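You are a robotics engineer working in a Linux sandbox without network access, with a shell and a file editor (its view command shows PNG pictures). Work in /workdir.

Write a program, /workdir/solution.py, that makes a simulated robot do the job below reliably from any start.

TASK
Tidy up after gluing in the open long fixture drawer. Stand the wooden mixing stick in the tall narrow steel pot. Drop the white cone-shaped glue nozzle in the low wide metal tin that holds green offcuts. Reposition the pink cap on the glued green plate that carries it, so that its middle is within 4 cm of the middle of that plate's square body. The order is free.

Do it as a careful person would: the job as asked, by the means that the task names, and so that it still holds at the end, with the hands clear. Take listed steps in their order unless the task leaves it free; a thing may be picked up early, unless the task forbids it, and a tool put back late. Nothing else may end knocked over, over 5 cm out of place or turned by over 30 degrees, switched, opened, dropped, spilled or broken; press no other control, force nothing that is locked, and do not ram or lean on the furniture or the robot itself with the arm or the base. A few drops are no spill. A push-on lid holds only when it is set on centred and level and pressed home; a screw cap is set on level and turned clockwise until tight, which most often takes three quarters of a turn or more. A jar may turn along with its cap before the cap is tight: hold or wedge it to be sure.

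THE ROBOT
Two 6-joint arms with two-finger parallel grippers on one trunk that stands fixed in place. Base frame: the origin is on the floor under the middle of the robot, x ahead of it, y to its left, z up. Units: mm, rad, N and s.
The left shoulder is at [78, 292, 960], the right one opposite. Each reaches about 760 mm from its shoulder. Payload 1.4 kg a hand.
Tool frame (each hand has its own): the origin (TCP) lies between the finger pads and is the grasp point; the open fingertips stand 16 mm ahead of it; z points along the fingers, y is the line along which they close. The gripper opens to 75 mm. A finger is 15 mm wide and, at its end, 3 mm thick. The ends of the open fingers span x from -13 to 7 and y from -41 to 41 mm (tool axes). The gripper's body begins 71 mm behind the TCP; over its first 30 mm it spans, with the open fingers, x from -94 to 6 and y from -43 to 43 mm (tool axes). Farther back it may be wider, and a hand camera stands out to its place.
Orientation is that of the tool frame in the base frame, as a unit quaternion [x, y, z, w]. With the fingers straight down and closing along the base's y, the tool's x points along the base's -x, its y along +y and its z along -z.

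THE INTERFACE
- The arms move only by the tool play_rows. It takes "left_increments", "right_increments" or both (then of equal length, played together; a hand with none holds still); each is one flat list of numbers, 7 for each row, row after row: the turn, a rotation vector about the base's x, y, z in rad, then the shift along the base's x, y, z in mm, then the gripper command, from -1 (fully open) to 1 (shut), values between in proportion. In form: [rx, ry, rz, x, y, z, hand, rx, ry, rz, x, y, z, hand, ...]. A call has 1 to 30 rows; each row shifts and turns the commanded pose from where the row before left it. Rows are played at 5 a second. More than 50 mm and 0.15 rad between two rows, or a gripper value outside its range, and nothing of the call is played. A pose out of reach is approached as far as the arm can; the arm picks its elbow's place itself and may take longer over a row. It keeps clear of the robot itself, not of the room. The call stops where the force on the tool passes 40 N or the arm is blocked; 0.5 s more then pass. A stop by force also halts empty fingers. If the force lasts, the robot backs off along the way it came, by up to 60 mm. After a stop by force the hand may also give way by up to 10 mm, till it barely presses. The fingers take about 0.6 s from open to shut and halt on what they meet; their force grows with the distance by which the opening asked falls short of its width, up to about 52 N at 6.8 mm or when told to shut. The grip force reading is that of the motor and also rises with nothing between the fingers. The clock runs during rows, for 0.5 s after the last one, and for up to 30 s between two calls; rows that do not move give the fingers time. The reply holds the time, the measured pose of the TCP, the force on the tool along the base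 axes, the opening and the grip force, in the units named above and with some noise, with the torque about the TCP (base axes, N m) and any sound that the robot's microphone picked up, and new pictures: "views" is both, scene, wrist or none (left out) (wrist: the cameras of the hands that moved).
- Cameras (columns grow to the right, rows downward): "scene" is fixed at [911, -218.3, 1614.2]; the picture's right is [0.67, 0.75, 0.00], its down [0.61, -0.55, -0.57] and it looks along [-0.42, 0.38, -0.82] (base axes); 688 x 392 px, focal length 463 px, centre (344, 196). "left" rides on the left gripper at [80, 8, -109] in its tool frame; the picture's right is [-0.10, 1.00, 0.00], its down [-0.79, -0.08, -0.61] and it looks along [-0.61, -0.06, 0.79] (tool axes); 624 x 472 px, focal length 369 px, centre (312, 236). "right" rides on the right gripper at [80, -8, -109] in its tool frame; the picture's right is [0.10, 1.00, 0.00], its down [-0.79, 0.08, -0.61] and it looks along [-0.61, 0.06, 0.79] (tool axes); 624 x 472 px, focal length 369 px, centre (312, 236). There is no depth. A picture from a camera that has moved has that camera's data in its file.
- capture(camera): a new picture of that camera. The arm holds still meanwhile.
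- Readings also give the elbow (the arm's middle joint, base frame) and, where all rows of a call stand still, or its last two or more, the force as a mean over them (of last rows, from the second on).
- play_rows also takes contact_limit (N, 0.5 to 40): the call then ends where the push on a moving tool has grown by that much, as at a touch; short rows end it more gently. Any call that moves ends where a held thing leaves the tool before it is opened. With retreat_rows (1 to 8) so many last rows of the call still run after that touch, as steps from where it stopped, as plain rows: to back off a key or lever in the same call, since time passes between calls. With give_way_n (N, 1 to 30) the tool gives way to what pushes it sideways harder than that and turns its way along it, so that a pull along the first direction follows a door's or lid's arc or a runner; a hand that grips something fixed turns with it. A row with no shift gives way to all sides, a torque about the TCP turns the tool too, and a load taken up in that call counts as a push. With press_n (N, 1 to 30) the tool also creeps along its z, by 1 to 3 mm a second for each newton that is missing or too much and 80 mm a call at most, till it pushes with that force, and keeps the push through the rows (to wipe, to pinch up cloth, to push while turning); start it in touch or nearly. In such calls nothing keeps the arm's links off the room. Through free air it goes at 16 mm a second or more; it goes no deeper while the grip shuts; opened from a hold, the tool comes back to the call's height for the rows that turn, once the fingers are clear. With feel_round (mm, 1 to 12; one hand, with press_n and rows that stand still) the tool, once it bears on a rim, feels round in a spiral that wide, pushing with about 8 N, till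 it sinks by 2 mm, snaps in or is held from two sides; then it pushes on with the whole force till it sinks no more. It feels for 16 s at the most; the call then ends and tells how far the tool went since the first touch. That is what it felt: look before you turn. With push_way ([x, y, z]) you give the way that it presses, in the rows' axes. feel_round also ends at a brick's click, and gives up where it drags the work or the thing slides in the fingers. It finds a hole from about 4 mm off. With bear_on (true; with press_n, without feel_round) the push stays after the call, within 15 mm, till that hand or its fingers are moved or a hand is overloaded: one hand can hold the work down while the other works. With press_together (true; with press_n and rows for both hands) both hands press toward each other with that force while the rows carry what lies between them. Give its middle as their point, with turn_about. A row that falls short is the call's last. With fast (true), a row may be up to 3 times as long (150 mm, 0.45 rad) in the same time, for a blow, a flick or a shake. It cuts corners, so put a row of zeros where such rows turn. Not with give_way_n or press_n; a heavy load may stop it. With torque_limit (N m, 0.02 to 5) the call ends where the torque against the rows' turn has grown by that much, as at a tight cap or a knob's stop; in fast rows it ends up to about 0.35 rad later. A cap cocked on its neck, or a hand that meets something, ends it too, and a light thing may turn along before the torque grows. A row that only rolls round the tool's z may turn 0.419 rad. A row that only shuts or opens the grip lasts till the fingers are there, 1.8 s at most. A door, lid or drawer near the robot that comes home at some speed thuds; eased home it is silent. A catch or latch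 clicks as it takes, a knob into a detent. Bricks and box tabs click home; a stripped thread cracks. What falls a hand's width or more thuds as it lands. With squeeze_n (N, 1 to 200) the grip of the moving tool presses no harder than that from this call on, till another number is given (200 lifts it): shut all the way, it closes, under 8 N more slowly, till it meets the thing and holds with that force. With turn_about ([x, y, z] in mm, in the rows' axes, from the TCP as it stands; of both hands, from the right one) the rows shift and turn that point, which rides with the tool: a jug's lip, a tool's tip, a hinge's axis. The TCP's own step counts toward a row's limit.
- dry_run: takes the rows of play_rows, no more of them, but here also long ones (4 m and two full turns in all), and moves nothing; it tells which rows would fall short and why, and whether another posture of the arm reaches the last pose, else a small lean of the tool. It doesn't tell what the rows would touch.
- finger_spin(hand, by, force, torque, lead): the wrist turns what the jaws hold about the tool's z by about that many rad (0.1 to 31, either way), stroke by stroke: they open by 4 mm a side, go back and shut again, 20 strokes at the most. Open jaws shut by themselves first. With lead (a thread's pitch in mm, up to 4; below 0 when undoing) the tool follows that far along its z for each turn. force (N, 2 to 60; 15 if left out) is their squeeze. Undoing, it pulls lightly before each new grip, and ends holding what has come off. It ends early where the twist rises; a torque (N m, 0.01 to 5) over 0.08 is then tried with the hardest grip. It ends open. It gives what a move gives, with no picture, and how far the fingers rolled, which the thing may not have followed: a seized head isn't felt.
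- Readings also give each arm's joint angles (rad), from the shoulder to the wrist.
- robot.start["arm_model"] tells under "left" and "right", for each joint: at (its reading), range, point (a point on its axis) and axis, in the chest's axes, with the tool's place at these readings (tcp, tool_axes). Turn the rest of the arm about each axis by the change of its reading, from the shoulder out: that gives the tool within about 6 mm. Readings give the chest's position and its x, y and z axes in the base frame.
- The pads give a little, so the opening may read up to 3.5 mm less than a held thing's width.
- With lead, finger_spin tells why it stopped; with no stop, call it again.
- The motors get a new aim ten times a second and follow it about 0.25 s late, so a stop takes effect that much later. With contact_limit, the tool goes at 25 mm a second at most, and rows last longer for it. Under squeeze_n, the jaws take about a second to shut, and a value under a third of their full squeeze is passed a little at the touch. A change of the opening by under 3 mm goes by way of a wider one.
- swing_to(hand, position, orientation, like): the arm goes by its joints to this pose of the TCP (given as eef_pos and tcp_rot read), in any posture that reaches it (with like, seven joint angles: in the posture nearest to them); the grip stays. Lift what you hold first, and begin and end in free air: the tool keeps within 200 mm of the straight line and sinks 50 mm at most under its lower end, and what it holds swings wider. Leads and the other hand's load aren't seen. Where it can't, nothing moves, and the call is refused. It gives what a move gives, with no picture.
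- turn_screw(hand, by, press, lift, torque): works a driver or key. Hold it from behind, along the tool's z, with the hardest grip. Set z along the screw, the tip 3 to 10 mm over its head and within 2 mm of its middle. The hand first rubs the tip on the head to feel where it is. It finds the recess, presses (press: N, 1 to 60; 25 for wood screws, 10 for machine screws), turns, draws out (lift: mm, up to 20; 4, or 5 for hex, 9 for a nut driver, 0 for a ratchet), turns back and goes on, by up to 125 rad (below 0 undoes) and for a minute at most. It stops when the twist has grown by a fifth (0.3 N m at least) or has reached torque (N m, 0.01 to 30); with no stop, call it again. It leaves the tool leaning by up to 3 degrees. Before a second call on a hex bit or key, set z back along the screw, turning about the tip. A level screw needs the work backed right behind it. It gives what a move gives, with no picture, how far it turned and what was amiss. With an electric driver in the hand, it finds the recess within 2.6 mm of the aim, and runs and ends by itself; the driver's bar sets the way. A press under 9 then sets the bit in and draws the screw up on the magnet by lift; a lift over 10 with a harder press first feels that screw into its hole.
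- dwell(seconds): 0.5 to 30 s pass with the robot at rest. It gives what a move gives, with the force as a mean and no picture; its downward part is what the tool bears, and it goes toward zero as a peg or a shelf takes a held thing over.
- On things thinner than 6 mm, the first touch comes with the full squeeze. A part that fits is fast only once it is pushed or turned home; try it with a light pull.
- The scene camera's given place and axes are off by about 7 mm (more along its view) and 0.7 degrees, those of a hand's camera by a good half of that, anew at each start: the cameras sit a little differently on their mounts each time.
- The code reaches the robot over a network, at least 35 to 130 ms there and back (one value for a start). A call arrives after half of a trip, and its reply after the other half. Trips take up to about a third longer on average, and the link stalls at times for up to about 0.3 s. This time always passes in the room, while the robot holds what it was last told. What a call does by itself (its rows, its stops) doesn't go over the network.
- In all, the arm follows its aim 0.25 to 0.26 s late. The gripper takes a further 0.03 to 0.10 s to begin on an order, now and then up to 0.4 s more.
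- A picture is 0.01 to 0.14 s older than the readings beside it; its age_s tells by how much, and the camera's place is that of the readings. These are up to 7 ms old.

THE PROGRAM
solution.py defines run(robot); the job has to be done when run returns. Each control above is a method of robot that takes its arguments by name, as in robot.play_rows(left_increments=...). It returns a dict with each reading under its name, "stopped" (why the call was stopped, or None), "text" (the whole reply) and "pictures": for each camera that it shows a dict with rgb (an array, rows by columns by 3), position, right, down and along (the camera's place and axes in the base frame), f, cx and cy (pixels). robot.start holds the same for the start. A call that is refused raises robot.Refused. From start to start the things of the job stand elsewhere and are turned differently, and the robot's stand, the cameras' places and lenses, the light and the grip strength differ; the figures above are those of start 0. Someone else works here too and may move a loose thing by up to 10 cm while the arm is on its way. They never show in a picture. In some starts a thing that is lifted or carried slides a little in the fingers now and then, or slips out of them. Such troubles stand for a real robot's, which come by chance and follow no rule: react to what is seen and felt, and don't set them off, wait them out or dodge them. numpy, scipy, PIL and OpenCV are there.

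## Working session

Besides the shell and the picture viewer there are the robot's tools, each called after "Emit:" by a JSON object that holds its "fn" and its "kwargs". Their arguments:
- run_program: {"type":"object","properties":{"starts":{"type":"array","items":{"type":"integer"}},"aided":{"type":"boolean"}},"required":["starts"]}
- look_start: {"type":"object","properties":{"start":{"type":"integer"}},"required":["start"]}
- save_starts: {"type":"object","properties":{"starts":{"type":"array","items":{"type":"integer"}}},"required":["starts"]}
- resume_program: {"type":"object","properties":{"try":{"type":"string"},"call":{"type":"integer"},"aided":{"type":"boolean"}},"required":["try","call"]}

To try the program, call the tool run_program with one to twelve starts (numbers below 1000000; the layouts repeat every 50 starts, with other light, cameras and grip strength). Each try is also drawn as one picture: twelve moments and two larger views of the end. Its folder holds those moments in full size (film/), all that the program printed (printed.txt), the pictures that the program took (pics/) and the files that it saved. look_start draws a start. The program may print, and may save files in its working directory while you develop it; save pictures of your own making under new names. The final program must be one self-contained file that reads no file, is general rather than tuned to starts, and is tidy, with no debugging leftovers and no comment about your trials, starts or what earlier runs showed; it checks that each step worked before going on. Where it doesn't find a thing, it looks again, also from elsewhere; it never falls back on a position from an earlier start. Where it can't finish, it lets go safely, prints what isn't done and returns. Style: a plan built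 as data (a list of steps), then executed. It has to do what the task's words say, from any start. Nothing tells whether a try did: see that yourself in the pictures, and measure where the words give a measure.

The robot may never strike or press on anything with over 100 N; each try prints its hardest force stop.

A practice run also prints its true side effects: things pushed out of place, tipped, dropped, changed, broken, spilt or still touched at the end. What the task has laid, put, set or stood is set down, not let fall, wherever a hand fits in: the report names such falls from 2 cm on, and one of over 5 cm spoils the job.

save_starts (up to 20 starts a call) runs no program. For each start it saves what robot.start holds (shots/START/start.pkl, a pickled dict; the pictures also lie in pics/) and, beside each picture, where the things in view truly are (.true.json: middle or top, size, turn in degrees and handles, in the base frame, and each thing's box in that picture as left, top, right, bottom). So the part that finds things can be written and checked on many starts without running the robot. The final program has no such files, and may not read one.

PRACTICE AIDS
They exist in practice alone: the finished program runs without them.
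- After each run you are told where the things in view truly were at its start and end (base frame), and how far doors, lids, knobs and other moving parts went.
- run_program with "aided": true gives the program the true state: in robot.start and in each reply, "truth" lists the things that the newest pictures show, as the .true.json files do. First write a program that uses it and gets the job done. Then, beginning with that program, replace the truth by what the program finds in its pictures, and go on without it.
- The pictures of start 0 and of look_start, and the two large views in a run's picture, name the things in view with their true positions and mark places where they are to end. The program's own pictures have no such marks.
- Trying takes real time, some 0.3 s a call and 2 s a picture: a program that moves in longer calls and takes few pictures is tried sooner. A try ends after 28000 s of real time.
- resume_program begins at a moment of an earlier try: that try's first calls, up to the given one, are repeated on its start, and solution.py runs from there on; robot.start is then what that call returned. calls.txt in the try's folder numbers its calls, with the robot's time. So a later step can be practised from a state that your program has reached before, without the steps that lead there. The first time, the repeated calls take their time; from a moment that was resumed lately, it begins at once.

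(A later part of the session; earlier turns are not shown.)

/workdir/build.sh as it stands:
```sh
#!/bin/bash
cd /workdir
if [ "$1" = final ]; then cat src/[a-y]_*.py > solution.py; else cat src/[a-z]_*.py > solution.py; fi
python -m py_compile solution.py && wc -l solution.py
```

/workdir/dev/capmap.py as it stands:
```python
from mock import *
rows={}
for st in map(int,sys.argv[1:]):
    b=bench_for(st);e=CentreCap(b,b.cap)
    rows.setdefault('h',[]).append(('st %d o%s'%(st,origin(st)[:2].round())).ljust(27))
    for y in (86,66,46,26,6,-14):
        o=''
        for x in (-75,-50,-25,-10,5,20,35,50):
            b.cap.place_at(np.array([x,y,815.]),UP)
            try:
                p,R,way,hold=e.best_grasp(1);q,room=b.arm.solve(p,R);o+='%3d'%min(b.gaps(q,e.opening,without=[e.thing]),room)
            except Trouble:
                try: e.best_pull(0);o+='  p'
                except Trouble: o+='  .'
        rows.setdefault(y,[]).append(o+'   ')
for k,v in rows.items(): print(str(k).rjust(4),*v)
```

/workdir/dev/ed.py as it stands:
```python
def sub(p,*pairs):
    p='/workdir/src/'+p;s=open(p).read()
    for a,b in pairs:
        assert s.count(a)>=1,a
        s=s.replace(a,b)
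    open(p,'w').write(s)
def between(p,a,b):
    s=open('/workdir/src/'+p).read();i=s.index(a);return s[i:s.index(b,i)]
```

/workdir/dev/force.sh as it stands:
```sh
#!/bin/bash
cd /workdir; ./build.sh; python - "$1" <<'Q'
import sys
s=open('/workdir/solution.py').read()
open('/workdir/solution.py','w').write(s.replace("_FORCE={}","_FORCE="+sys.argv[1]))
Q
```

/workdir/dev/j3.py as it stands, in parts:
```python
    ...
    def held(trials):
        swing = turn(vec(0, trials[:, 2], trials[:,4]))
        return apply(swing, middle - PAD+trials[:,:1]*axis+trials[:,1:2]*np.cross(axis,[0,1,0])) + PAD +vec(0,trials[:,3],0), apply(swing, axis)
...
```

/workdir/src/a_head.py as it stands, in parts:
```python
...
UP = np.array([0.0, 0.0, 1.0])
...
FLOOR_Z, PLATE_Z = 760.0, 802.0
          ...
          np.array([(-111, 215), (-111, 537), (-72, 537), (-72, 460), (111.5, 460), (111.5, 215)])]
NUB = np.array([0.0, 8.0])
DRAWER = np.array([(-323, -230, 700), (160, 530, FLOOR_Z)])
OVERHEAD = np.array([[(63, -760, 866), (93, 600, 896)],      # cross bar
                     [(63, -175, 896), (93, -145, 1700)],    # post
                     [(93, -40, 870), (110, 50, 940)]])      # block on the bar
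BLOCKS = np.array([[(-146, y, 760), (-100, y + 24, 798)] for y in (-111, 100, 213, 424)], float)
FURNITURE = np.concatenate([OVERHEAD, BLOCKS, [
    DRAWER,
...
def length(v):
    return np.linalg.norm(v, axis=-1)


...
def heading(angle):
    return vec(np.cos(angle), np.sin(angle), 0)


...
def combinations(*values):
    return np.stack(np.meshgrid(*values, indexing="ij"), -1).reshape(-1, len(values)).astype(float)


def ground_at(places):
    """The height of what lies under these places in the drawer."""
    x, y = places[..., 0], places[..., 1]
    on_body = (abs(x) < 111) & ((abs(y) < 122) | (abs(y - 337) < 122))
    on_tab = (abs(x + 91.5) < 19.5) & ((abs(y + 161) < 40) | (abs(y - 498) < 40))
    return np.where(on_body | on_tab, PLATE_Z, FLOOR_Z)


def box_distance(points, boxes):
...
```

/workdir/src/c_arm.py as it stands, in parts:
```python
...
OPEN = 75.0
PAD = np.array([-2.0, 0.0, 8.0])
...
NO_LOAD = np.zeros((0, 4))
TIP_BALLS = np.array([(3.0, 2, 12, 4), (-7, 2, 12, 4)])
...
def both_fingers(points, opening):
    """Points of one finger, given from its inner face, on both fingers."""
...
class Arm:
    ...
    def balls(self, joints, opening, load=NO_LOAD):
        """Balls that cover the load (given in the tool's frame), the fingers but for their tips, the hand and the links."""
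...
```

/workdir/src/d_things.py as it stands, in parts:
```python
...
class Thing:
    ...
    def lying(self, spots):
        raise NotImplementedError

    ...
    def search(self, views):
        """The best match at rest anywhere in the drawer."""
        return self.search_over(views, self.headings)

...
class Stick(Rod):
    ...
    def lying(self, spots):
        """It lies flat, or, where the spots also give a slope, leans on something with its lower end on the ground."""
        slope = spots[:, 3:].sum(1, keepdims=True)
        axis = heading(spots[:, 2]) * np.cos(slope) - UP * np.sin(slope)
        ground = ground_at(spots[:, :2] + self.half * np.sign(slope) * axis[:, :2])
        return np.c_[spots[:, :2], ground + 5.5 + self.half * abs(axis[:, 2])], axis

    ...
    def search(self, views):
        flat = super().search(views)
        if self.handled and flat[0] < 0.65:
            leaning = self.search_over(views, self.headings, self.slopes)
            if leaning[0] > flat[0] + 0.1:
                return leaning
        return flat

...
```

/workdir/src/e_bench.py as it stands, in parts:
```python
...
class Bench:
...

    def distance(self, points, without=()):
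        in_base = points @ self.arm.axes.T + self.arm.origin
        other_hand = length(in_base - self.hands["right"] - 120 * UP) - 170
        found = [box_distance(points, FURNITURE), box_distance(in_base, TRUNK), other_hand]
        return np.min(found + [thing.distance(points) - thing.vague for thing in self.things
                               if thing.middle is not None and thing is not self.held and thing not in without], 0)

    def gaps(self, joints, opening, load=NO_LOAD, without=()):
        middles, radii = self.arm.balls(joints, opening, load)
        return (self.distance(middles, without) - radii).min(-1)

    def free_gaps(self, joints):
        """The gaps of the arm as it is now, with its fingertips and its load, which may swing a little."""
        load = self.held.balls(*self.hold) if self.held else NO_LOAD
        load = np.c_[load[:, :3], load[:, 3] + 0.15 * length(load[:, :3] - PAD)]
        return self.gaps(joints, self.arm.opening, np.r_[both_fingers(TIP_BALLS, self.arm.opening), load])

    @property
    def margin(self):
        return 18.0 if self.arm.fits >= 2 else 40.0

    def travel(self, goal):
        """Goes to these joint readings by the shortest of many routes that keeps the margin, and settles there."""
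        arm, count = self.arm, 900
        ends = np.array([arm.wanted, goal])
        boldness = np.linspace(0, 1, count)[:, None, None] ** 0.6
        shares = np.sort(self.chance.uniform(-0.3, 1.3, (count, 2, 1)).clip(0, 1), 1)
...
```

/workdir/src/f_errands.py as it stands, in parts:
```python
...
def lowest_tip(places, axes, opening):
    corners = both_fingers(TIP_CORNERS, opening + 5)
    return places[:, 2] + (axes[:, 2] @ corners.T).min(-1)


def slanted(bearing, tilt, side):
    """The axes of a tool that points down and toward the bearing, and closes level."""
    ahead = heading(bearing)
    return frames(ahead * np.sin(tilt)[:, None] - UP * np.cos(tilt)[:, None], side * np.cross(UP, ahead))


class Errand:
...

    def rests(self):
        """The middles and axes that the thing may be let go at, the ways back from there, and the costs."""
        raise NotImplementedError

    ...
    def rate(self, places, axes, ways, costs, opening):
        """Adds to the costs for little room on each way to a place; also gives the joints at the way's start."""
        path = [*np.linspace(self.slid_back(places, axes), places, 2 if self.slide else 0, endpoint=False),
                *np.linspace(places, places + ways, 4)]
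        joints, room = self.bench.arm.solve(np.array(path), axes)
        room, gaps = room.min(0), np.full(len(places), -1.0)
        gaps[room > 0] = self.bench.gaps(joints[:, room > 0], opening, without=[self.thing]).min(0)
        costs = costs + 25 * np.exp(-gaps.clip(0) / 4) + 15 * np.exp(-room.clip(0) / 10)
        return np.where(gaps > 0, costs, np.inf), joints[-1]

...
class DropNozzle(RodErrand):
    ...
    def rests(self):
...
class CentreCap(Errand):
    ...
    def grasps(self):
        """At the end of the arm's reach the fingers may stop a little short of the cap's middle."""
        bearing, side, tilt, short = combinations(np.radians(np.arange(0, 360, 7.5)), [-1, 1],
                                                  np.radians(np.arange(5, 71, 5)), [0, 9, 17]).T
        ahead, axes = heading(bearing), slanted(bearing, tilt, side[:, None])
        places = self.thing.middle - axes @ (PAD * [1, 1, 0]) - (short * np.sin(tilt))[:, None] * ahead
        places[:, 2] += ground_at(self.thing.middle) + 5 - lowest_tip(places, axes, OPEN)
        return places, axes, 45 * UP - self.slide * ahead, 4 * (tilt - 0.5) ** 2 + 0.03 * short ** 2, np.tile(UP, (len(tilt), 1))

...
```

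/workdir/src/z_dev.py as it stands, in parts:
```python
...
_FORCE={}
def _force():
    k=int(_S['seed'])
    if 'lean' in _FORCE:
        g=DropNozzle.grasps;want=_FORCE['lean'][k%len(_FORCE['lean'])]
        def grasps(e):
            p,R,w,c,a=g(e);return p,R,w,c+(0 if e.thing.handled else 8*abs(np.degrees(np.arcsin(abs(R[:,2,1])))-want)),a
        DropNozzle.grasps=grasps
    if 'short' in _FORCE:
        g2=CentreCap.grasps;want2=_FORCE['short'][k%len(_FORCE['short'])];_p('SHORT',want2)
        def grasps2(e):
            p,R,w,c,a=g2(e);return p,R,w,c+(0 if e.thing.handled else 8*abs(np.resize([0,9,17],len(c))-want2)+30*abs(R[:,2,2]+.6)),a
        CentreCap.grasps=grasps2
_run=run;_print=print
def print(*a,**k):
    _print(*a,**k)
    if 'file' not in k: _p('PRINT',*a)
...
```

View /workdir/dev/a.png

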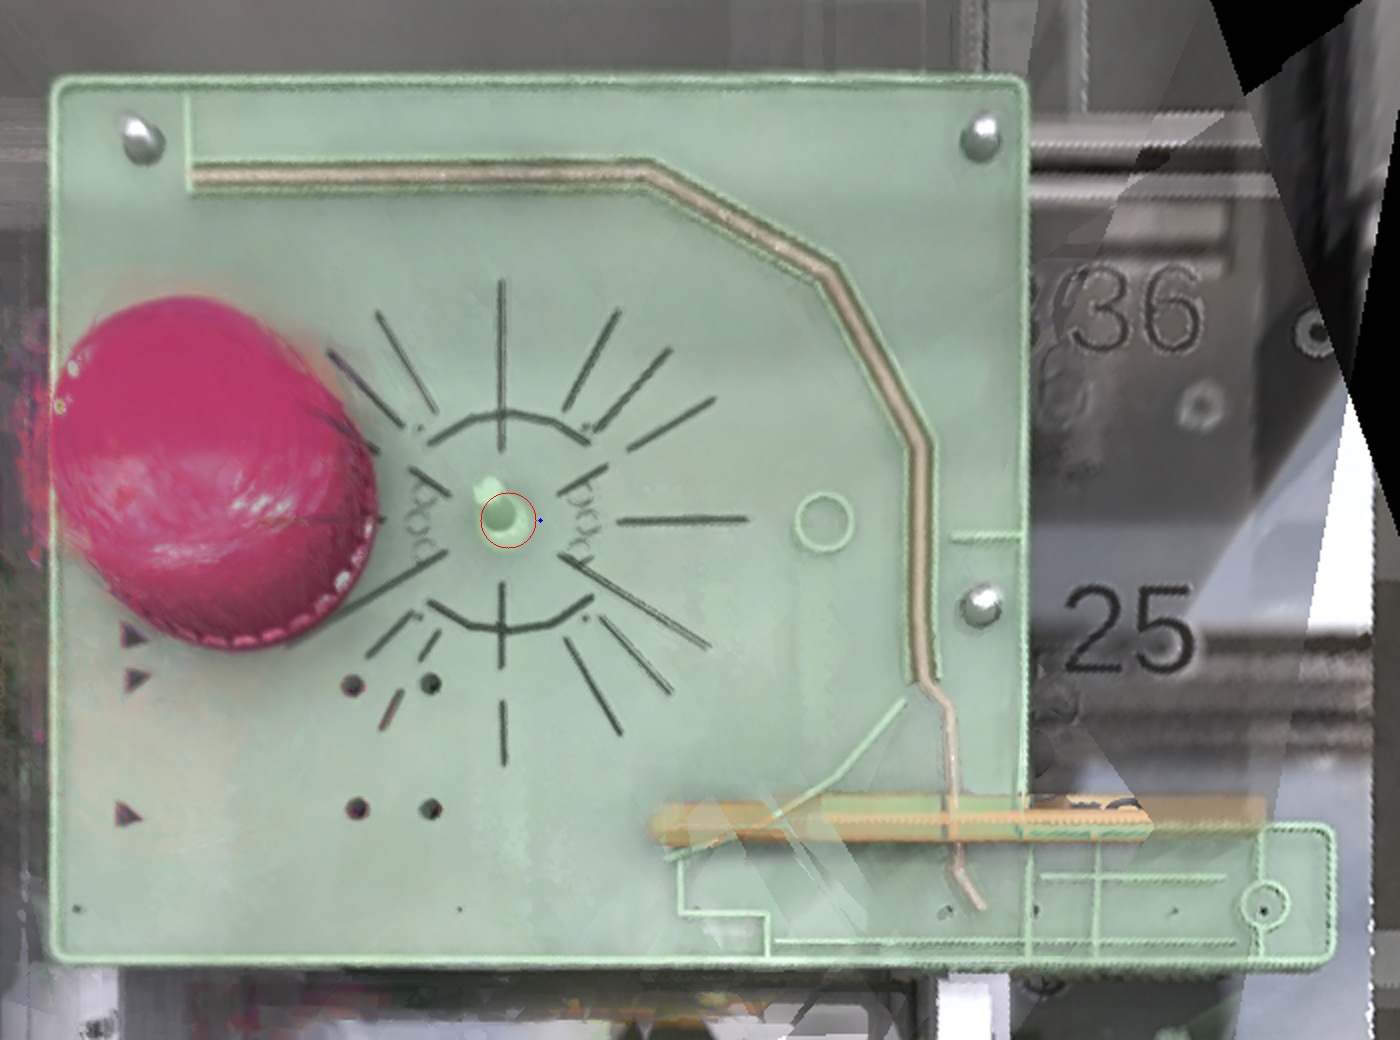

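```bash
cd /workdir && python - <<'P'
import sys;sys.path.insert(0,'dev')
from ed import sub,between
sub('a_head.py',("NUB = np.array([0.0, 8.0])","NUB = np.array([0.0, 9.0])"),
(between('a_head.py','FURNITURE = ','RAIL_X'),'''PINS = np.array([[(x - 5, y - 5, PLATE_Z), (x + 5, y + 5, PLATE_Z + 10)] for x, y in (NUB, (-22, -110), (94, -110), (94, 99))])
FRONT_PANEL = np.array([[(-329, -238, 700), (-323, 537, 866)]])
GROUND = np.array([[(-323, -230, 700), (160, 530, FLOOR_Z)],   # the drawer's floor, the plates and a tab
                   [(-111, -122, 790), (111, 122, PLATE_Z)],
                   [(-111, 215, 790), (111, 537, PLATE_Z)],
                   [(-111, -200, 797), (-72, -122, PLATE_Z)]])
FITTINGS = np.concatenate([OVERHEAD, BLOCKS, PINS, FRONT_PANEL])
FURNITURE = np.concatenate([FITTINGS, GROUND])
'''),(between('a_head.py','DRAWER = ','OVERHEAD'),''))
sub('e_bench.py',
("    def distance(self, points, without=()):","    def distance(self, points, without=(), boxes=FURNITURE):"),
("box_distance(points, FURNITURE), box","box_distance(points, boxes), box"),
(between('e_bench.py','    def gaps(self','    @property\n    def margin'),
'''    def gaps(self, joints, opening, load=NO_LOAD, without=(), tip_boxes=FITTINGS):
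        """The least gap of the arm and its load at these joints; the fingertips may come down to the ground."""
        middles, radii = self.arm.balls(joints, opening, np.r_[both_fingers(TIP_BALLS, opening), load])
        tips, rest = np.split(middles, [2 * len(TIP_BALLS)], -2)
        return (np.concatenate([self.distance(tips, without, tip_boxes), self.distance(rest, without)], -1) - radii).min(-1)

    def free_gaps(self, joints):
        """The gaps of the arm as it is now, clear of the ground, and with its load, which may swing a little."""
        load = self.held.balls(*self.hold) if self.held else NO_LOAD
        load = np.c_[load[:, :3], load[:, 3] + 0.15 * length(load[:, :3] - PAD)]
        return self.gaps(joints, self.arm.opening, load, tip_boxes=FURNITURE)

'''))
sub('f_errands.py',("2 if self.slide else 0, endpoint","int(self.slide / 10), endpoint"),
(between('f_errands.py','        """At the end of the arm','    def rests(self):\n        spots'),
'''        """The fingers may stop a little short of the cap's middle to be in reach, and keep high to pass over the nub."""
        bearing, side, tilt, short, high = combinations(np.radians(np.arange(0, 360, 7.5)), [-1, 1],
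                                                        np.radians(np.arange(5, 71, 5)), [0, 9, 17], [5, 14]).T
        ahead, axes = heading(bearing), slanted(bearing, tilt, side[:, None])
        places = self.thing.middle - axes @ (PAD * [1, 1, 0]) - (short * np.sin(tilt))[:, None] * ahead
        places[:, 2] += ground_at(self.thing.middle) + high - lowest_tip(places, axes, OPEN)
        costs = 4 * (tilt - 0.5) ** 2 + 0.03 * short ** 2 + 0.6 * high
        return places, axes, 45 * UP - self.slide * ahead, costs, np.tile(UP, (len(tilt), 1))

'''))
sub('z_dev.py',("8*abs(np.resize([0,9,17],len(c))-want2)+30*abs(R[:,2,2]+.6)","8*abs(np.resize([0,0,9,9,17,17],len(c))-want2)+30*abs(R[:,2,2]+.5)+np.resize([50,0],len(c))"))
P
grep -n "DRAWER" src/*.py; ./build.sh; grep -hE "^\[ *[0-9]+ +[0-9]+\] +TRUE moved" runs/0[1-3]*/dev.txt | python3 -c "
import sys,re,numpy as np
for l in sys.stdin:
    m=re.search(r'^\[ *(\d+) +(\d+)\] +TRUE moved (.*?) \[(.*?)\] -> \[(.*?)\]',l);a,b=[np.array(m[k].split(),float) for k in(4,5)]
    if int(m[1])<26 and np.linalg.norm(a-b)>25 and abs(a[2]-b[2])<3: print(m[3].split()[-1],m[1],(b[:2]).round().astype(int).tolist(),round(np.linalg.norm(a-b)))
" | sort | tr '\n' ';'; ls -d runs/0[1-3]* | wc -l; cd dev; sed -i 's/^                try: e.best_pull.*//; s/^                except Trouble: o+=.*/                o+="  ."/' capmap.py; time OMP_NUM_THREADS=1 python capmap.py 1 8 14
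```

```text
1563 solution.py
cap 11 [7, 52] 69;cap 6 [-49, 41] 30;cap 6 [12, 55] 74;cap 7 [-11, 62] 50;cap 7 [-16, 72] 44;cap 7 [-40, 15] 59;cap 7 [-47, 7] 64;cap 7 [-50, 41] 31;cap 7 [12, 67] 73;cap 8 [-48, 15] 35;cap 8 [35, 73] 51;cap 8 [4, 53] 66;pot 11 [-183, -109] 61;pot 12 [-212, -111] 65;pot 12 [-220, -134] 67;94
   h st 1 o[717.   5.]           st 8 o[681. -31.]           st 14 o[646.   5.]         
  86  11 11  8  7  .  .  .  .     10 11 11 11  6  3  .  .     13 13 13 12 12  8  0  .   
  66  11 11 11  7  5  .  .  .      9 12 11 14  7  0  .  .     13 13 13  9  9  4  3  .   
  46  11 10  5  6  6  .  .  .     12 12  7  9  9  6  .  .     13 13 11  6 10 10  9  .   
  26   8 10  7  9  4  4  .  .     10 16 10  9  9  6  .  .     12 13 13 13 13  9  6  2   
   6  17  7  9 11  9  3  .  .     11 13 12 11  9  6  .  .     12 21 13 13 13  9  6  6   
 -14  20 15 10 10  6  7  .  .      8 11 12 10  6  9  .  .     13 14 13 12  9 10  7  6   
real	0m47.695s
user	0m44.888s
sys	0m2.767s
```

```bash
cd /workdir && python - <<'P'
import sys;sys.path.insert(0,'dev')
from ed import sub,between
sub('z_dev.py',("_run=run;_print=print",'''    if 'capto' in _FORCE:
        r0=CentreCap.rests;to=_FORCE['capto'][k%len(_FORCE['capto'])];lg=CentreCap.let_go_at
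        def rests(e):
            if _S.get('capput'): return r0(e)
            m,a=e.thing.lying(np.array([to],float));return m+UP,a,36*UP[None],np.zeros(1)
        def let_go_at(e,*a): lg(e,*a);_S['capput']=1
        CentreCap.rests,CentreCap.let_go_at=rests,let_go_at
_run=run;_print=print'''))
P
dev/force.sh "{'short':[17,9],'capto':[(12,55),(7,52),(4,49)]}"
```

```text
1570 solution.py
```

Emit:
{"fn": "run_program", "kwargs": {"starts": [214,207,225,217], "aided": true}}

```text
start 214: the program ran to its end; ended at 372 s after 149 calls; force stops 0; side effects: none; picture: runs/035_start214/film.png
truly, at the start (base frame, mm): mixing stick middle [517.0, -15.0, 808.0], turned -45.0 degrees; stick pot middle [397.0, 45.0, 797.0], turned -25.0 degrees; glue nozzle middle [480.0, 125.0, 767.0], turned -45.0 degrees; scrap tin middle [668.0, 330.0, 785.0], turned -109.0 degrees; pink cap middle [653.0, 97.0, 815.0], turned -45.0 degrees; glued right-hand green plate middle [619.0, -23.0, 805.0], turned -45.0 degrees; short fixture drawer middle [520.0, -533.0, 750.0], slid to 0.0 (shut 0.0, open 420.0); glued left-hand green plate middle [629.0, -606.0, 805.0], turned -45.0 degrees
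truly, at the end (base frame, mm): mixing stick middle [387.0, 32.0, 831.0], turned -38.0 degrees; stick pot middle [397.0, 45.0, 797.0], turned -25.0 degrees; glue nozzle middle [666.0, 330.0, 790.0], turned -87.0 degrees; scrap tin middle [668.0, 329.0, 785.0], turned -109.0 degrees; pink cap middle [653.0, 3.0, 815.0], turned -45.0 degrees; glued right-hand green plate middle [619.0, -23.0, 805.0], turned -45.0 degrees; long fixture drawer middle [662.0, 209.0, 752.0], slid to 419.9 (shut 0.0, open 420.0); sprue offcut middle [662.0, 312.0, 779.0], turned -109.0 degrees; sprue offcut middle [656.0, 343.0, 779.0], turned -109.0 degrees; sprue offcut middle [687.0, 333.0, 779.0], turned -109.0 degrees; short fixture drawer middle [520.0, -533.0, 750.0], slid to 0.0 (shut 0.0, open 420.0); glued left-hand green plate middle [913.0, 271.0, 805.0], turned -45.0 degrees; glued left-hand green plate middle [629.0, -606.0, 805.0], turned -45.0 degrees
truly, parts that move: short fixture drawer slides from 0 (shut) to 420 (open) mm: 0 at the start, 0 to 0 on the way, 0 at the end; long fixture drawer slides from 0 (shut) to 420 (open) mm: 420 at the start, 419.9 to 420 on the way, 419.9 at the end
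set the pink cap on the plate's middle: the pink cap is not in the hand
all done

start 207: the program ran to its end; ended at 405 s after 159 calls; force stops 0; side effects: none; picture: runs/035_start207/film.png
truly, at the start (base frame, mm): mixing stick middle [552.0, 20.0, 808.0], turned -45.0 degrees; stick pot middle [420.0, 107.0, 797.0], turned 27.0 degrees; glue nozzle middle [516.0, 160.0, 767.0], turned -45.0 degrees; scrap tin middle [603.0, 252.0, 785.0], turned 64.0 degrees; pink cap middle [688.0, 132.0, 815.0], turned -45.0 degrees; glued right-hand green plate middle [654.0, 13.0, 805.0], turned -45.0 degrees; short fixture drawer middle [556.0, -498.0, 750.0], slid to 0.0 (shut 0.0, open 420.0); sprue offcut middle [585.0, 251.0, 779.0], turned 64.0 degrees; sprue offcut middle [613.0, 238.0, 779.0], turned 64.0 degrees; sprue offcut middle [611.0, 269.0, 779.0], turned 64.0 degrees; glued left-hand green plate middle [665.0, -571.0, 805.0], turned -45.0 degrees
truly, at the end (base frame, mm): mixing stick middle [422.0, 109.0, 839.0], turned 39.0 degrees; stick pot middle [420.0, 107.0, 797.0], turned 27.0 degrees; glue nozzle middle [601.0, 252.0, 790.0], turned -29.0 degrees; scrap tin middle [603.0, 252.0, 785.0], turned 64.0 degrees; pink cap middle [689.0, 40.0, 815.0], turned -66.0 degrees; glued right-hand green plate middle [655.0, 13.0, 805.0], turned -45.0 degrees; sprue offcut middle [613.0, 238.0, 779.0], turned 64.0 degrees; sprue offcut middle [585.0, 251.0, 779.0], turned 64.0 degrees; long fixture drawer middle [697.0, 244.0, 752.0], slid to 419.9 (shut 0.0, open 420.0); short fixture drawer middle [556.0, -498.0, 750.0], slid to 0.0 (shut 0.0, open 420.0); glued left-hand green plate middle [948.0, 307.0, 805.0],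 turned -45.0 degrees; glued left-hand green plate middle [665.0, -571.0, 805.0], turned -45.0 degrees
truly, parts that move: short fixture drawer slides from 0 (shut) to 420 (open) mm: 0 at the start, 0 to 0 on the way, 0 at the end; long fixture drawer slides from 0 (shut) to 420 (open) mm: 420 at the start, 419.9 to 420 on the way, 419.9 at the end
set the pink cap on the plate's middle: the pink cap is not in the hand
all done

start 225: the program ran to its end; ended at 376 s after 128 calls; force stops 0; side effects: none; picture: runs/035_start225/film.png
truly, at the start (base frame, mm): mixing stick middle [552.0, -50.0, 808.0], turned -45.0 degrees; stick pot middle [446.0, -13.0, 797.0], turned 79.0 degrees; glue nozzle middle [516.0, 89.0, 767.0], turned -45.0 degrees; scrap tin middle [660.0, 218.0, 785.0], turned 2.0 degrees; pink cap middle [688.0, 61.0, 815.0], turned -45.0 degrees; glued right-hand green plate middle [654.0, -58.0, 805.0], turned -45.0 degrees; rubber stamp middle [230.0, -675.0, 799.0], turned -40.0 degrees; short fixture drawer middle [556.0, -568.0, 750.0], slid to 0.0 (shut 0.0, open 420.0); ink pad middle [297.0, -771.0, 768.0], turned -45.0 degrees; sprue offcut middle [651.0, 202.0, 779.0], turned 2.0 degrees; sprue offcut middle [650.0, 234.0, 779.0], turned 2.0 degrees
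truly, at the end (base frame, mm): mixing stick middle [445.0, -30.0, 831.0], turned -8.0 degrees; stick pot middle [446.0, -13.0, 797.0], turned 79.0 degrees; glue nozzle middle [659.0, 221.0, 789.0], turned -83.0 degrees; scrap tin middle [660.0, 218.0, 785.0], turned 2.0 degrees; pink cap middle [690.0, -31.0, 815.0], turned -17.0 degrees; glued right-hand green plate middle [655.0, -58.0, 805.0], turned -45.0 degrees; sprue offcut middle [652.0, 202.0, 779.0], turned 2.0 degrees; sprue offcut middle [650.0, 234.0, 779.0], turned 2.0 degrees; sprue offcut middle [678.0, 219.0, 779.0], turned 2.0 degrees; long fixture drawer middle [697.0, 173.0, 752.0], slid to 420.0 (shut 0.0, open 420.0); rubber stamp middle [230.0, -675.0, 799.0], turned -40.0 degrees; glued left-hand green plate middle [948.0, 236.0, 805.0], turned -45.0 degrees; short fixture drawer middle [556.0, -568.0, 750.0], slid to 0.0 (shut 0.0, open 420.0); ink pad middle [297.0, -771.0, 768.0], turned -45.0 degrees
truly, parts that move: short fixture drawer slides from 0 (shut) to 420 (open) mm: 0 at the start, 0 to 0 on the way, 0 at the end; long fixture drawer slides from 0 (shut) to 420 (open) mm: 420 at the start, 420 to 420 on the way, 420 at the end
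all done

start 217: the program ran to its end; ended at 418 s after 154 calls; force stops 0; side effects: none; picture: runs/035_start217/film.png
truly, at the start (base frame, mm): mixing stick middle [517.0, 56.0, 808.0], turned -45.0 degrees; stick pot middle [373.0, 100.0, 797.0], turned -118.0 degrees; glue nozzle middle [480.0, 196.0, 767.0], turned -45.0 degrees; scrap tin middle [584.0, 313.0, 785.0], turned 54.0 degrees; pink cap middle [653.0, 167.0, 815.0], turned -45.0 degrees; glued right-hand green plate middle [619.0, 48.0, 805.0], turned -45.0 degrees; short fixture drawer middle [520.0, -462.0, 750.0], slid to 0.0 (shut 0.0, open 420.0); glued left-hand green plate middle [629.0, -535.0, 805.0], turned -45.0 degrees; sprue offcut middle [566.0, 314.0, 779.0], turned 54.0 degrees; sprue offcut middle [592.0, 296.0, 779.0], turned 54.0 degrees; sprue offcut middle [595.0, 327.0, 779.0], turned 54.0 degrees
truly, at the end (base frame, mm): mixing stick middle [357.0, 95.0, 831.0], turned 102.0 degrees; stick pot middle [373.0, 100.0, 797.0], turned -118.0 degrees; glue nozzle middle [586.0, 311.0, 789.0], turned -58.0 degrees; scrap tin middle [585.0, 313.0, 785.0], turned 54.0 degrees; pink cap middle [665.0, 77.0, 815.0], turned -30.0 degrees; glued right-hand green plate middle [619.0, 48.0, 805.0], turned -45.0 degrees; sprue offcut middle [592.0, 296.0, 779.0], turned 54.0 degrees; short fixture drawer middle [520.0, -462.0, 750.0], slid to 0.0 (shut 0.0, open 420.0); long fixture drawer middle [662.0, 279.0, 752.0], slid to 419.9 (shut 0.0, open 420.0); glued left-hand green plate middle [629.0, -535.0, 805.0], turned -45.0 degrees; glued left-hand green plate middle [913.0, 342.0, 805.0], turned -45.0 degrees
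truly, parts that move: short fixture drawer slides from 0 (shut) to 420 (open) mm: 0 at the start, 0 to 0 on the way, 0 at the end; long fixture drawer slides from 0 (shut) to 420 (open) mm: 420 at the start, 419.9 to 420 on the way, 419.9 at the end
set the pink cap on the plate's middle: the pink cap is not in the hand
all done
```

```bash
cd /workdir && for d in runs/035_*; do echo == $d; grep -E "SHORT|TRUE moved pink|grip 0|PRINT|REPLY| grasp " $d/dev.txt | tr -s ' ' | cut -c1-125 | awk '{ if ($0 ~ / grasp /) {last=$0} else {if(last) print last; last=""; print}}' | grep -vE "grip 0 -> 0\.|all done" | sed '2,3d' | head -n -2; done
```

```text
== runs/035_start207
[ 0 0] SHORT 17
[ 47 160] grasp [-70.7 60.1 830.1] z [0.69, 0.53, -0.5] y [-0.61, 0.79, 0.0] hold [ 5.2 0. 21.1] gap 22 room 76 0.3s
[ 58 181] TRUE moved pink cap [-59.6 70.4 815. ] -> [-32.7 59.1 815. ] [0. 0. 1.]
[ 58 181] PRINT set the pink cap on the plate's middle: the pink cap is not in the hand
[ 59 183] TRUE moved pink cap [-32.7 59.1 815. ] -> [-28.5 54.9 815. ] [0. 0. 1.]
[ 69 213] grasp [-34.3 52.7 830.1] z [0.75, 0.43, -0.5] y [-0.5, 0.87, 0.0] hold [12.5 -0. 8.4] gap 9 room 49 0.3s
[ 75 225] grip 0 -> 71.6
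[102 282] grasp [ -3.3 48.5 829.1] z [0.84, 0.35, -0.42] y [-0.38, 0.92, 0.0] hold [ 9. -0. 14.1] gap 9 room 38 0.2s
[110 295] TRUE moved pink cap [ 6.2 52.7 815. ] -> [ 7.6 57. 815. ] [0. 0. 1.]
[112 298] grip 0 -> 71.3
== runs/035_start214
[ 0 0] SHORT 17
[ 49 157] grasp [-74.5 74.5 830.1] z [0.84, -0.22, -0.5] y [0.26, 0.97, -0.0] hold [ 5.2 -0. 21.1] gap 22 room 52 0.4s
[ 57 173] TRUE moved pink cap [-60.3 70.2 815. ] -> [-27.1 62.4 815. ] [0. 0. 1.]
[ 57 173] PRINT set the pink cap on the plate's middle: the pink cap is not in the hand
[ 70 208] grasp [-33.1 63.8 830.1] z [0.87, 0.0, -0.5] y [0.0, 1.0, 0.0] hold [12.5 0. 8.4] gap 20 room 53 0.4s
[ 75 217] TRUE moved pink cap [-27.1 62.4 815. ] -> [-25.7 65.3 815. ] [0. 0. 1.]
[ 76 219] grip 0 -> 72.4
[ 99 269] grasp [ 7.7 53.3 830.1] z [0.86, 0.11, -0.5] y [-0.13, 0.99, 0.0] hold [ 8.6 0. 15.1] gap 10 room 31 0.3s
[106 281] grip 0 -> 71.3
== runs/035_start217
[ 0 0] SHORT 9
[ 49 180] grasp [-73.1 67.7 830.1] z [0.84, 0.22, -0.5] y [-0.26, 0.97, 0.0] hold [ 8.6 0. 15.1] gap 22 room 121 0.6s
[ 56 196] TRUE moved pink cap [-59.1 70.4 815. ] -> [-27.3 85.3 815. ] [0. 0. 1.]
[ 56 196] PRINT set the pink cap on the plate's middle: the pink cap is not in the hand
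[ 69 230] grasp [-29.4 82.9 831.6] z [0.66, 0.38, -0.64] y [-0.5, 0.87, 0.0] hold [11.9 -0. 11.7] gap 24 room 51 0.5s
[ 75 241] grip 0 -> 70.6
[ 95 290] grasp [ 3.1 50.1 831.6] z [0.47, 0.61, -0.64] y [-0.79, 0.61, -0.0] hold [11.9 -0. 11.7] gap 12 room 23 0.4s
[104 305] TRUE moved pink cap [ 6.7 52.7 815. ] -> [ 13. 59.1 816. ] [ 0. -0. 1.]
[104 305] grip 0 -> 70.8
== runs/035_start225
[ 0 0] SHORT 9
[ 45 195] grasp [-75.4 70.7 829.1] z [0.91, 0.0, -0.42] y [0.0, 1.0, 0.0] hold [ 9. 0. 14.1] gap 21 room 59 0.3s
[ 50 205] TRUE moved pink cap [-60.1 69.5 815. ] -> [-56.6 74.5 815. ] [0. 0. 1.]
[ 51 207] grip 0 -> 70.9
[ 74 259] grasp [ 1.6 55.8 828.1] z [0.93, 0.12, -0.34] y [-0.13, 0.99, -0.0] hold [ 9.1 -0. 13.1] gap 8 room 18 0.2s
[ 83 273] TRUE moved pink cap [ 12.7 57.5 815. ] -> [ 15.5 61.7 815. ] [0. 0. 1.]
[ 85 276] grip 0 -> 71.2
```

```bash
cd /workdir && python - <<'P'
import sys;sys.path.insert(0,'dev')
from ed import sub,between
sub('f_errands.py',
(between('f_errands.py','        """The fingers may stop','        ahead, axes = heading(bearing), slanted'),
'''        """The fingers may either stop a little short of the cap's middle to be in reach, or keep high to pass over the nub."""
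        bearing, side, tilt, kind = combinations(np.radians(np.arange(0, 360, 7.5)), [-1, 1], np.radians(np.arange(5, 71, 5)), range(4)).T
        short, high, risk = np.array([(0, 5, 0), (9, 5, 4), (17, 5, 14), (2, 13.5, 6)])[kind.astype(int)].T
'''),
('''        costs = 4 * (tilt - 0.5) ** 2 + 0.03 * short ** 2 + 0.6 * high
        return places, axes, 45 * UP - self.slide * ahead, costs, np''','''        return places, axes, 45 * UP - self.slide * ahead, 4 * (tilt - 0.5) ** 2 + risk, np'''))
sub('z_dev.py',(between('z_dev.py',"    if 'short' in _FORCE","    if 'capto'"),''))
P
dev/force.sh "{'capto':[(12,55),(7,52),(4,49),(15,45)]}"; cd dev; OMP_NUM_THREADS=1 python capmap.py 1 8 14; OMP_NUM_THREADS=1 timeout 400 python mock.py 1 3 8 13 20 28 | cut -c1-150
```

```text
1564 solution.py
   h st 1 o[717.   5.]           st 8 o[681. -31.]           st 14 o[646.   5.]         
  86  11 11  1  .  .  .  .  .     10 11 11  6  6  .  .  .     13 13 13 12  8  4  .  .   
  66  11 11 11  6  .  .  .  .      9 12 11 10  0  .  .  .     13 13 13  9  9  4  1  .   
  46  11 10  5  7  0  .  .  .     12 12  7  6  7  0  .  .     13 13 11  6 11  7  1  .   
  26   8 10  7  8  4  .  .  .     10 15 10  9  9  6  .  .     12 13 13 13 13  9  4  .   
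   6  19  7  9 11  9  3  .  .     11 12 12 11  6  6  .  .     12 12 13 13 13  9  5  .   
 -14  20 11 10 10  6  6  .  .      8 11 12 10  6  2  .  .     13 14 13 12  9 11  5  1   
1 | zle 15/49 12/53 | cap 12/33 13/27 | ick 5/30 28/35 y0.6
3 | zle 15/51 12/65 | cap 12/46 13/33 | ick 5/35 33/36 y0.6
8 | zle 15/51 18/65 | cap 12/53 13/33 | ick 6/37 32/54 y0.6
13 | zle 16/100 14/161 | cap 16/77 17/55 | ick 10/45 31/53 y0.5
20 | zle 15/57 16/85 | cap 14/57 14/43 | ick 8/40 15/62 y0.6
28 | zle 16/78 14/94 | cap 15/70 17/55 | ick 9/63 24/44 y0.7
```

Emit:
{"fn": "run_program", "kwargs": {"starts": [204,212,227,222,219], "aided": true}}

```text
start 204: the program ran to its end; ended at 303 s after 112 calls; force stops 0; side effects: none; picture: runs/036_start204/film.png
truly, at the start (base frame, mm): mixing stick middle [517.0, -15.0, 808.0], turned -45.0 degrees; stick pot middle [412.0, 48.0, 797.0], turned 116.0 degrees; glue nozzle middle [480.0, 125.0, 767.0], turned -45.0 degrees; scrap tin middle [569.0, 223.0, 785.0], turned 174.0 degrees; pink cap middle [653.0, 97.0, 815.0], turned -45.0 degrees; glued right-hand green plate middle [619.0, -23.0, 805.0], turned -45.0 degrees; short fixture drawer middle [520.0, -533.0, 750.0], slid to 0.0 (shut 0.0, open 420.0); sprue offcut middle [551.0, 225.0, 779.0], turned 174.0 degrees; sprue offcut middle [576.0, 207.0, 779.0], turned 174.0 degrees; sprue offcut middle [579.0, 238.0, 779.0], turned 174.0 degrees; rubber stamp middle [194.0, -640.0, 799.0], turned -40.0 degrees; long fixture drawer middle [662.0, 209.0, 752.0], slid to 420.0 (shut 0.0, open 420.0); glued left-hand green plate middle [629.0, -606.0, 805.0], turned -45.0 degrees
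truly, at the end (base frame, mm): mixing stick middle [409.0, 31.0, 831.0], turned -11.0 degrees; stick pot middle [412.0, 48.0, 797.0], turned 116.0 degrees; glue nozzle middle [570.0, 221.0, 789.0], turned -38.0 degrees; scrap tin middle [569.0, 223.0, 785.0], turned 174.0 degrees; pink cap middle [647.0, 8.0, 815.0], turned -66.0 degrees; glued right-hand green plate middle [619.0, -23.0, 805.0], turned -45.0 degrees; sprue offcut middle [576.0, 207.0, 779.0], turned 174.0 degrees; sprue offcut middle [551.0, 225.0, 779.0], turned 174.0 degrees; long fixture drawer middle [662.0, 209.0, 752.0], slid to 420.0 (shut 0.0, open 420.0); short fixture drawer middle [520.0, -533.0, 750.0], slid to 0.0 (shut 0.0, open 420.0); rubber stamp middle [194.0, -640.0, 799.0], turned -40.0 degrees; glued left-hand green plate middle [913.0, 272.0, 805.0], turned -45.0 degrees; glued left-hand green plate middle [629.0, -606.0, 805.0], turned -45.0 degrees
truly, parts that move: short fixture drawer slides from 0 (shut) to 420 (open) mm: 0 at the start, 0 to 0 on the way, 0 at the end; long fixture drawer slides from 0 (shut) to 420 (open) mm: 420 at the start, 420 to 420 on the way, 420 at the end
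all done

start 212: the program ran to its end; ended at 438 s after 158 calls; force stops 0; side effects: none; picture: runs/036_start212/film.png
truly, at the start (base frame, mm): mixing stick middle [552.0, 20.0, 808.0], turned -45.0 degrees; stick pot middle [431.0, 53.0, 797.0], turned 105.0 degrees; glue nozzle middle [516.0, 160.0, 767.0], turned -45.0 degrees; scrap tin middle [691.0, 350.0, 785.0], turned 83.0 degrees; pink cap middle [688.0, 132.0, 815.0], turned -45.0 degrees; glued right-hand green plate middle [654.0, 13.0, 805.0], turned -45.0 degrees; rubber stamp middle [230.0, -605.0, 799.0], turned -40.0 degrees; short fixture drawer middle [556.0, -498.0, 750.0], slid to 0.0 (shut 0.0, open 420.0); ink pad middle [297.0, -700.0, 768.0], turned -45.0 degrees; glued left-hand green plate middle [665.0, -571.0, 805.0], turned -45.0 degrees
truly, at the end (base frame, mm): mixing stick middle [428.0, 52.0, 839.0], turned -6.0 degrees; stick pot middle [431.0, 53.0, 797.0], turned 105.0 degrees; glue nozzle middle [690.0, 350.0, 789.0], turned -40.0 degrees; scrap tin middle [691.0, 350.0, 785.0], turned 83.0 degrees; pink cap middle [689.0, 132.0, 815.0], turned -45.0 degrees; glued right-hand green plate middle [655.0, 13.0, 805.0], turned -45.0 degrees; long fixture drawer middle [697.0, 244.0, 752.0], slid to 420.0 (shut 0.0, open 420.0); sprue offcut middle [674.0, 343.0, 779.0], turned 83.0 degrees; sprue offcut middle [705.0, 339.0, 779.0], turned 83.0 degrees; sprue offcut middle [694.0, 372.0, 780.0], turned 84.0 degrees; rubber stamp middle [230.0, -605.0, 799.0], turned -40.0 degrees; short fixture drawer middle [556.0, -498.0, 750.0], slid to 0.0 (shut 0.0, open 420.0); glued left-hand green plate middle [948.0, 307.0, 805.0], turned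 -45.0 degrees; ink pad middle [297.0, -700.0, 768.0], turned -45.0 degrees; glued left-hand green plate middle [665.0, -571.0, 805.0], turned -45.0 degrees
truly, parts that move: short fixture drawer slides from 0 (shut) to 420 (open) mm: 0 at the start, 0 to 0 on the way, 0 at the end; long fixture drawer slides from 0 (shut) to 420 (open) mm: 420 at the start, 420 to 420 on the way, 420 at the end
set the pink cap on the plate's middle: there is no room to take the pink cap and put it down
set the pink cap on the plate's middle: there is no room to take the pink cap and put it down
set the pink cap on the plate's middle: there is no room to take the pink cap and put it down
set the pink cap on the plate's middle: there is no room to take the pink cap and put it down
set the pink cap on the plate's middle: there is no room to take the pink cap and put it down
set the pink cap on the plate's middle: there is no room to take the pink cap and put it down
set the pink cap on the plate's middle: there is no room to take the pink cap and put it down
set the pink cap on the plate's middle: there is no room to take the pink cap and put it down
not done: set the pink cap on the plate's middle

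start 227: the program ran to its end; ended at 484 s after 169 calls; force stops 0; side effects: none; picture: runs/036_start227/film.png
truly, at the start (base frame, mm): mixing stick middle [552.0, -50.0, 808.0], turned -45.0 degrees; stick pot middle [433.0, -25.0, 797.0], turned 106.0 degrees; glue nozzle middle [516.0, 90.0, 767.0], turned -45.0 degrees; scrap tin middle [737.0, 320.0, 785.0], turned -171.0 degrees; pink cap middle [688.0, 61.0, 815.0], turned -45.0 degrees; glued right-hand green plate middle [654.0, -58.0, 805.0], turned -45.0 degrees
truly, at the end (base frame, mm): mixing stick middle [431.0, -41.0, 832.0], turned 27.0 degrees; stick pot middle [434.0, -25.0, 797.0], turned 106.0 degrees; glue nozzle middle [738.0, 318.0, 789.0], turned -39.0 degrees; scrap tin middle [737.0, 320.0, 785.0], turned -171.0 degrees; pink cap middle [732.0, -6.0, 815.0], turned -35.0 degrees; glued right-hand green plate middle [654.0, -57.0, 805.0], turned -45.0 degrees; long fixture drawer middle [697.0, 173.0, 752.0], slid to 419.9 (shut 0.0, open 420.0); sprue offcut middle [748.0, 306.0, 779.0], turned -171.0 degrees; glued left-hand green plate middle [948.0, 237.0, 805.0], turned -45.0 degrees; rubber stamp middle [230.0, -675.0, 799.0], turned -40.0 degrees
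truly, parts that move: long fixture drawer slides from 0 (shut) to 420 (open) mm: 420 at the start, 419.9 to 420 on the way, 419.9 at the end
set the pink cap on the plate's middle: there is no room to take the pink cap and put it down
set the pink cap on the plate's middle: there is no room to take the pink cap and put it down
set the pink cap on the plate's middle: there is no room to take the pink cap and put it down
set the pink cap on the plate's middle: there is no room to take the pink cap and put it down
set the pink cap on the plate's middle: there is no room to take the pink cap and put it down
set the pink cap on the plate's middle: there is no room to take the pink cap and put it down
set the pink cap on the plate's middle: there is no room to take the pink cap and put it down
not done: set the pink cap on the plate's middle

start 222: the program ran to its end; ended at 568 s after 200 calls; force stops 0; side effects: none; picture: runs/036_start222/film.png
truly, at the start (base frame, mm): mixing stick middle [517.0, 56.0, 808.0], turned -45.0 degrees; stick pot middle [369.0, 85.0, 797.0], turned 145.0 degrees; glue nozzle middle [480.0, 196.0, 767.0], turned -45.0 degrees; scrap tin middle [616.0, 321.0, 785.0], turned -29.0 degrees; pink cap middle [653.0, 167.0, 815.0], turned -45.0 degrees; glued right-hand green plate middle [619.0, 48.0, 805.0], turned -45.0 degrees; short fixture drawer middle [520.0, -462.0, 750.0], slid to 0.0 (shut 0.0, open 420.0); glued left-hand green plate middle [629.0, -535.0, 805.0], turned -45.0 degrees; sprue offcut middle [601.0, 308.0, 779.0], turned -28.0 degrees; rubber stamp middle [194.0, -569.0, 799.0], turned -40.0 degrees; sprue offcut middle [616.0, 336.0, 779.0], turned -30.0 degrees; sprue offcut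 middle [632.0, 307.0, 779.0], turned -30.0 degrees
truly, at the end (base frame, mm): mixing stick middle [410.0, 38.0, 831.0], turned -6.0 degrees; stick pot middle [411.0, 55.0, 797.0], turned 148.0 degrees; glue nozzle middle [616.0, 321.0, 788.0], turned -91.0 degrees; scrap tin middle [616.0, 321.0, 785.0], turned -29.0 degrees; pink cap middle [649.0, 74.0, 815.0], turned -42.0 degrees; glued right-hand green plate middle [619.0, 48.0, 805.0], turned -44.0 degrees; sprue offcut middle [601.0, 307.0, 779.0], turned -28.0 degrees; sprue offcut middle [616.0, 336.0, 779.0], turned -30.0 degrees; long fixture drawer middle [662.0, 279.0, 752.0], slid to 419.6 (shut 0.0, open 420.0); short fixture drawer middle [520.0, -462.0, 750.0], slid to 0.0 (shut 0.0, open 420.0); glued left-hand green plate middle [629.0, -535.0, 805.0], turned -45.0 degrees; glued left-hand green plate middle [913.0, 342.0, 805.0], turned -45.0 degrees; rubber stamp middle [194.0, -569.0, 799.0], turned -40.0 degrees
truly, parts that move: short fixture drawer slides from 0 (shut) to 420 (open) mm: 0 at the start, 0 to 0 on the way, 0 at the end; long fixture drawer slides from 0 (shut) to 420 (open) mm: 420 at the start, 419.6 to 420 on the way, 419.6 at the end
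drop the glue nozzle in the tin: stopped in row 6 (left hand): the held thing left the tool; the commanded pose is now the measured one
set the pink cap on the plate's middle: something holds the arm up
set the pink cap on the plate's middle: something holds the arm up
all done

start 219: the program ran to its end; ended at 337 s after 124 calls; force stops 0; side effects: none; picture: runs/036_start219/film.png
truly, at the start (base frame, mm): mixing stick middle [517.0, -15.0, 808.0], turned -45.0 degrees; stick pot middle [373.0, 55.0, 797.0], turned -73.0 degrees; glue nozzle middle [480.0, 125.0, 767.0], turned -45.0 degrees; scrap tin middle [573.0, 247.0, 785.0], turned -138.0 degrees; pink cap middle [653.0, 97.0, 815.0], turned -45.0 degrees; glued right-hand green plate middle [619.0, -23.0, 805.0], turned -45.0 degrees; short fixture drawer middle [520.0, -533.0, 750.0], slid to 0.0 (shut 0.0, open 420.0); rubber stamp middle [194.0, -640.0, 799.0], turned -40.0 degrees; sprue offcut middle [559.0, 235.0, 779.0], turned -138.0 degrees; sprue offcut middle [569.0, 265.0, 779.0], turned -138.0 degrees; sprue offcut middle [590.0, 242.0, 779.0], turned -138.0 degrees; glued left-hand green plate middle [629.0, -606.0, 805.0], turned -45.0 degrees
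truly, at the end (base frame, mm): stick pot middle [373.0, 55.0, 797.0], turned -73.0 degrees; glue nozzle middle [576.0, 246.0, 789.0], turned 0.0 degrees; scrap tin middle [573.0, 247.0, 785.0], turned -138.0 degrees; pink cap middle [655.0, 2.0, 815.0], turned -87.0 degrees; glued right-hand green plate middle [620.0, -23.0, 805.0], turned -45.0 degrees; long fixture drawer middle [662.0, 208.0, 752.0], slid to 419.9 (shut 0.0, open 420.0); short fixture drawer middle [520.0, -533.0, 750.0], slid to 0.0 (shut 0.0, open 420.0); glued left-hand green plate middle [913.0, 271.0, 805.0], turned -45.0 degrees; rubber stamp middle [194.0, -640.0, 799.0], turned -40.0 degrees; glued left-hand green plate middle [629.0, -606.0, 805.0], turned -45.0 degrees
truly, parts that move: short fixture drawer slides from 0 (shut) to 420 (open) mm: 0 at the start, 0 to 0 on the way, 0 at the end; long fixture drawer slides from 0 (shut) to 420 (open) mm: 420 at the start, 419.9 to 420 on the way, 419.9 at the end
all done
```

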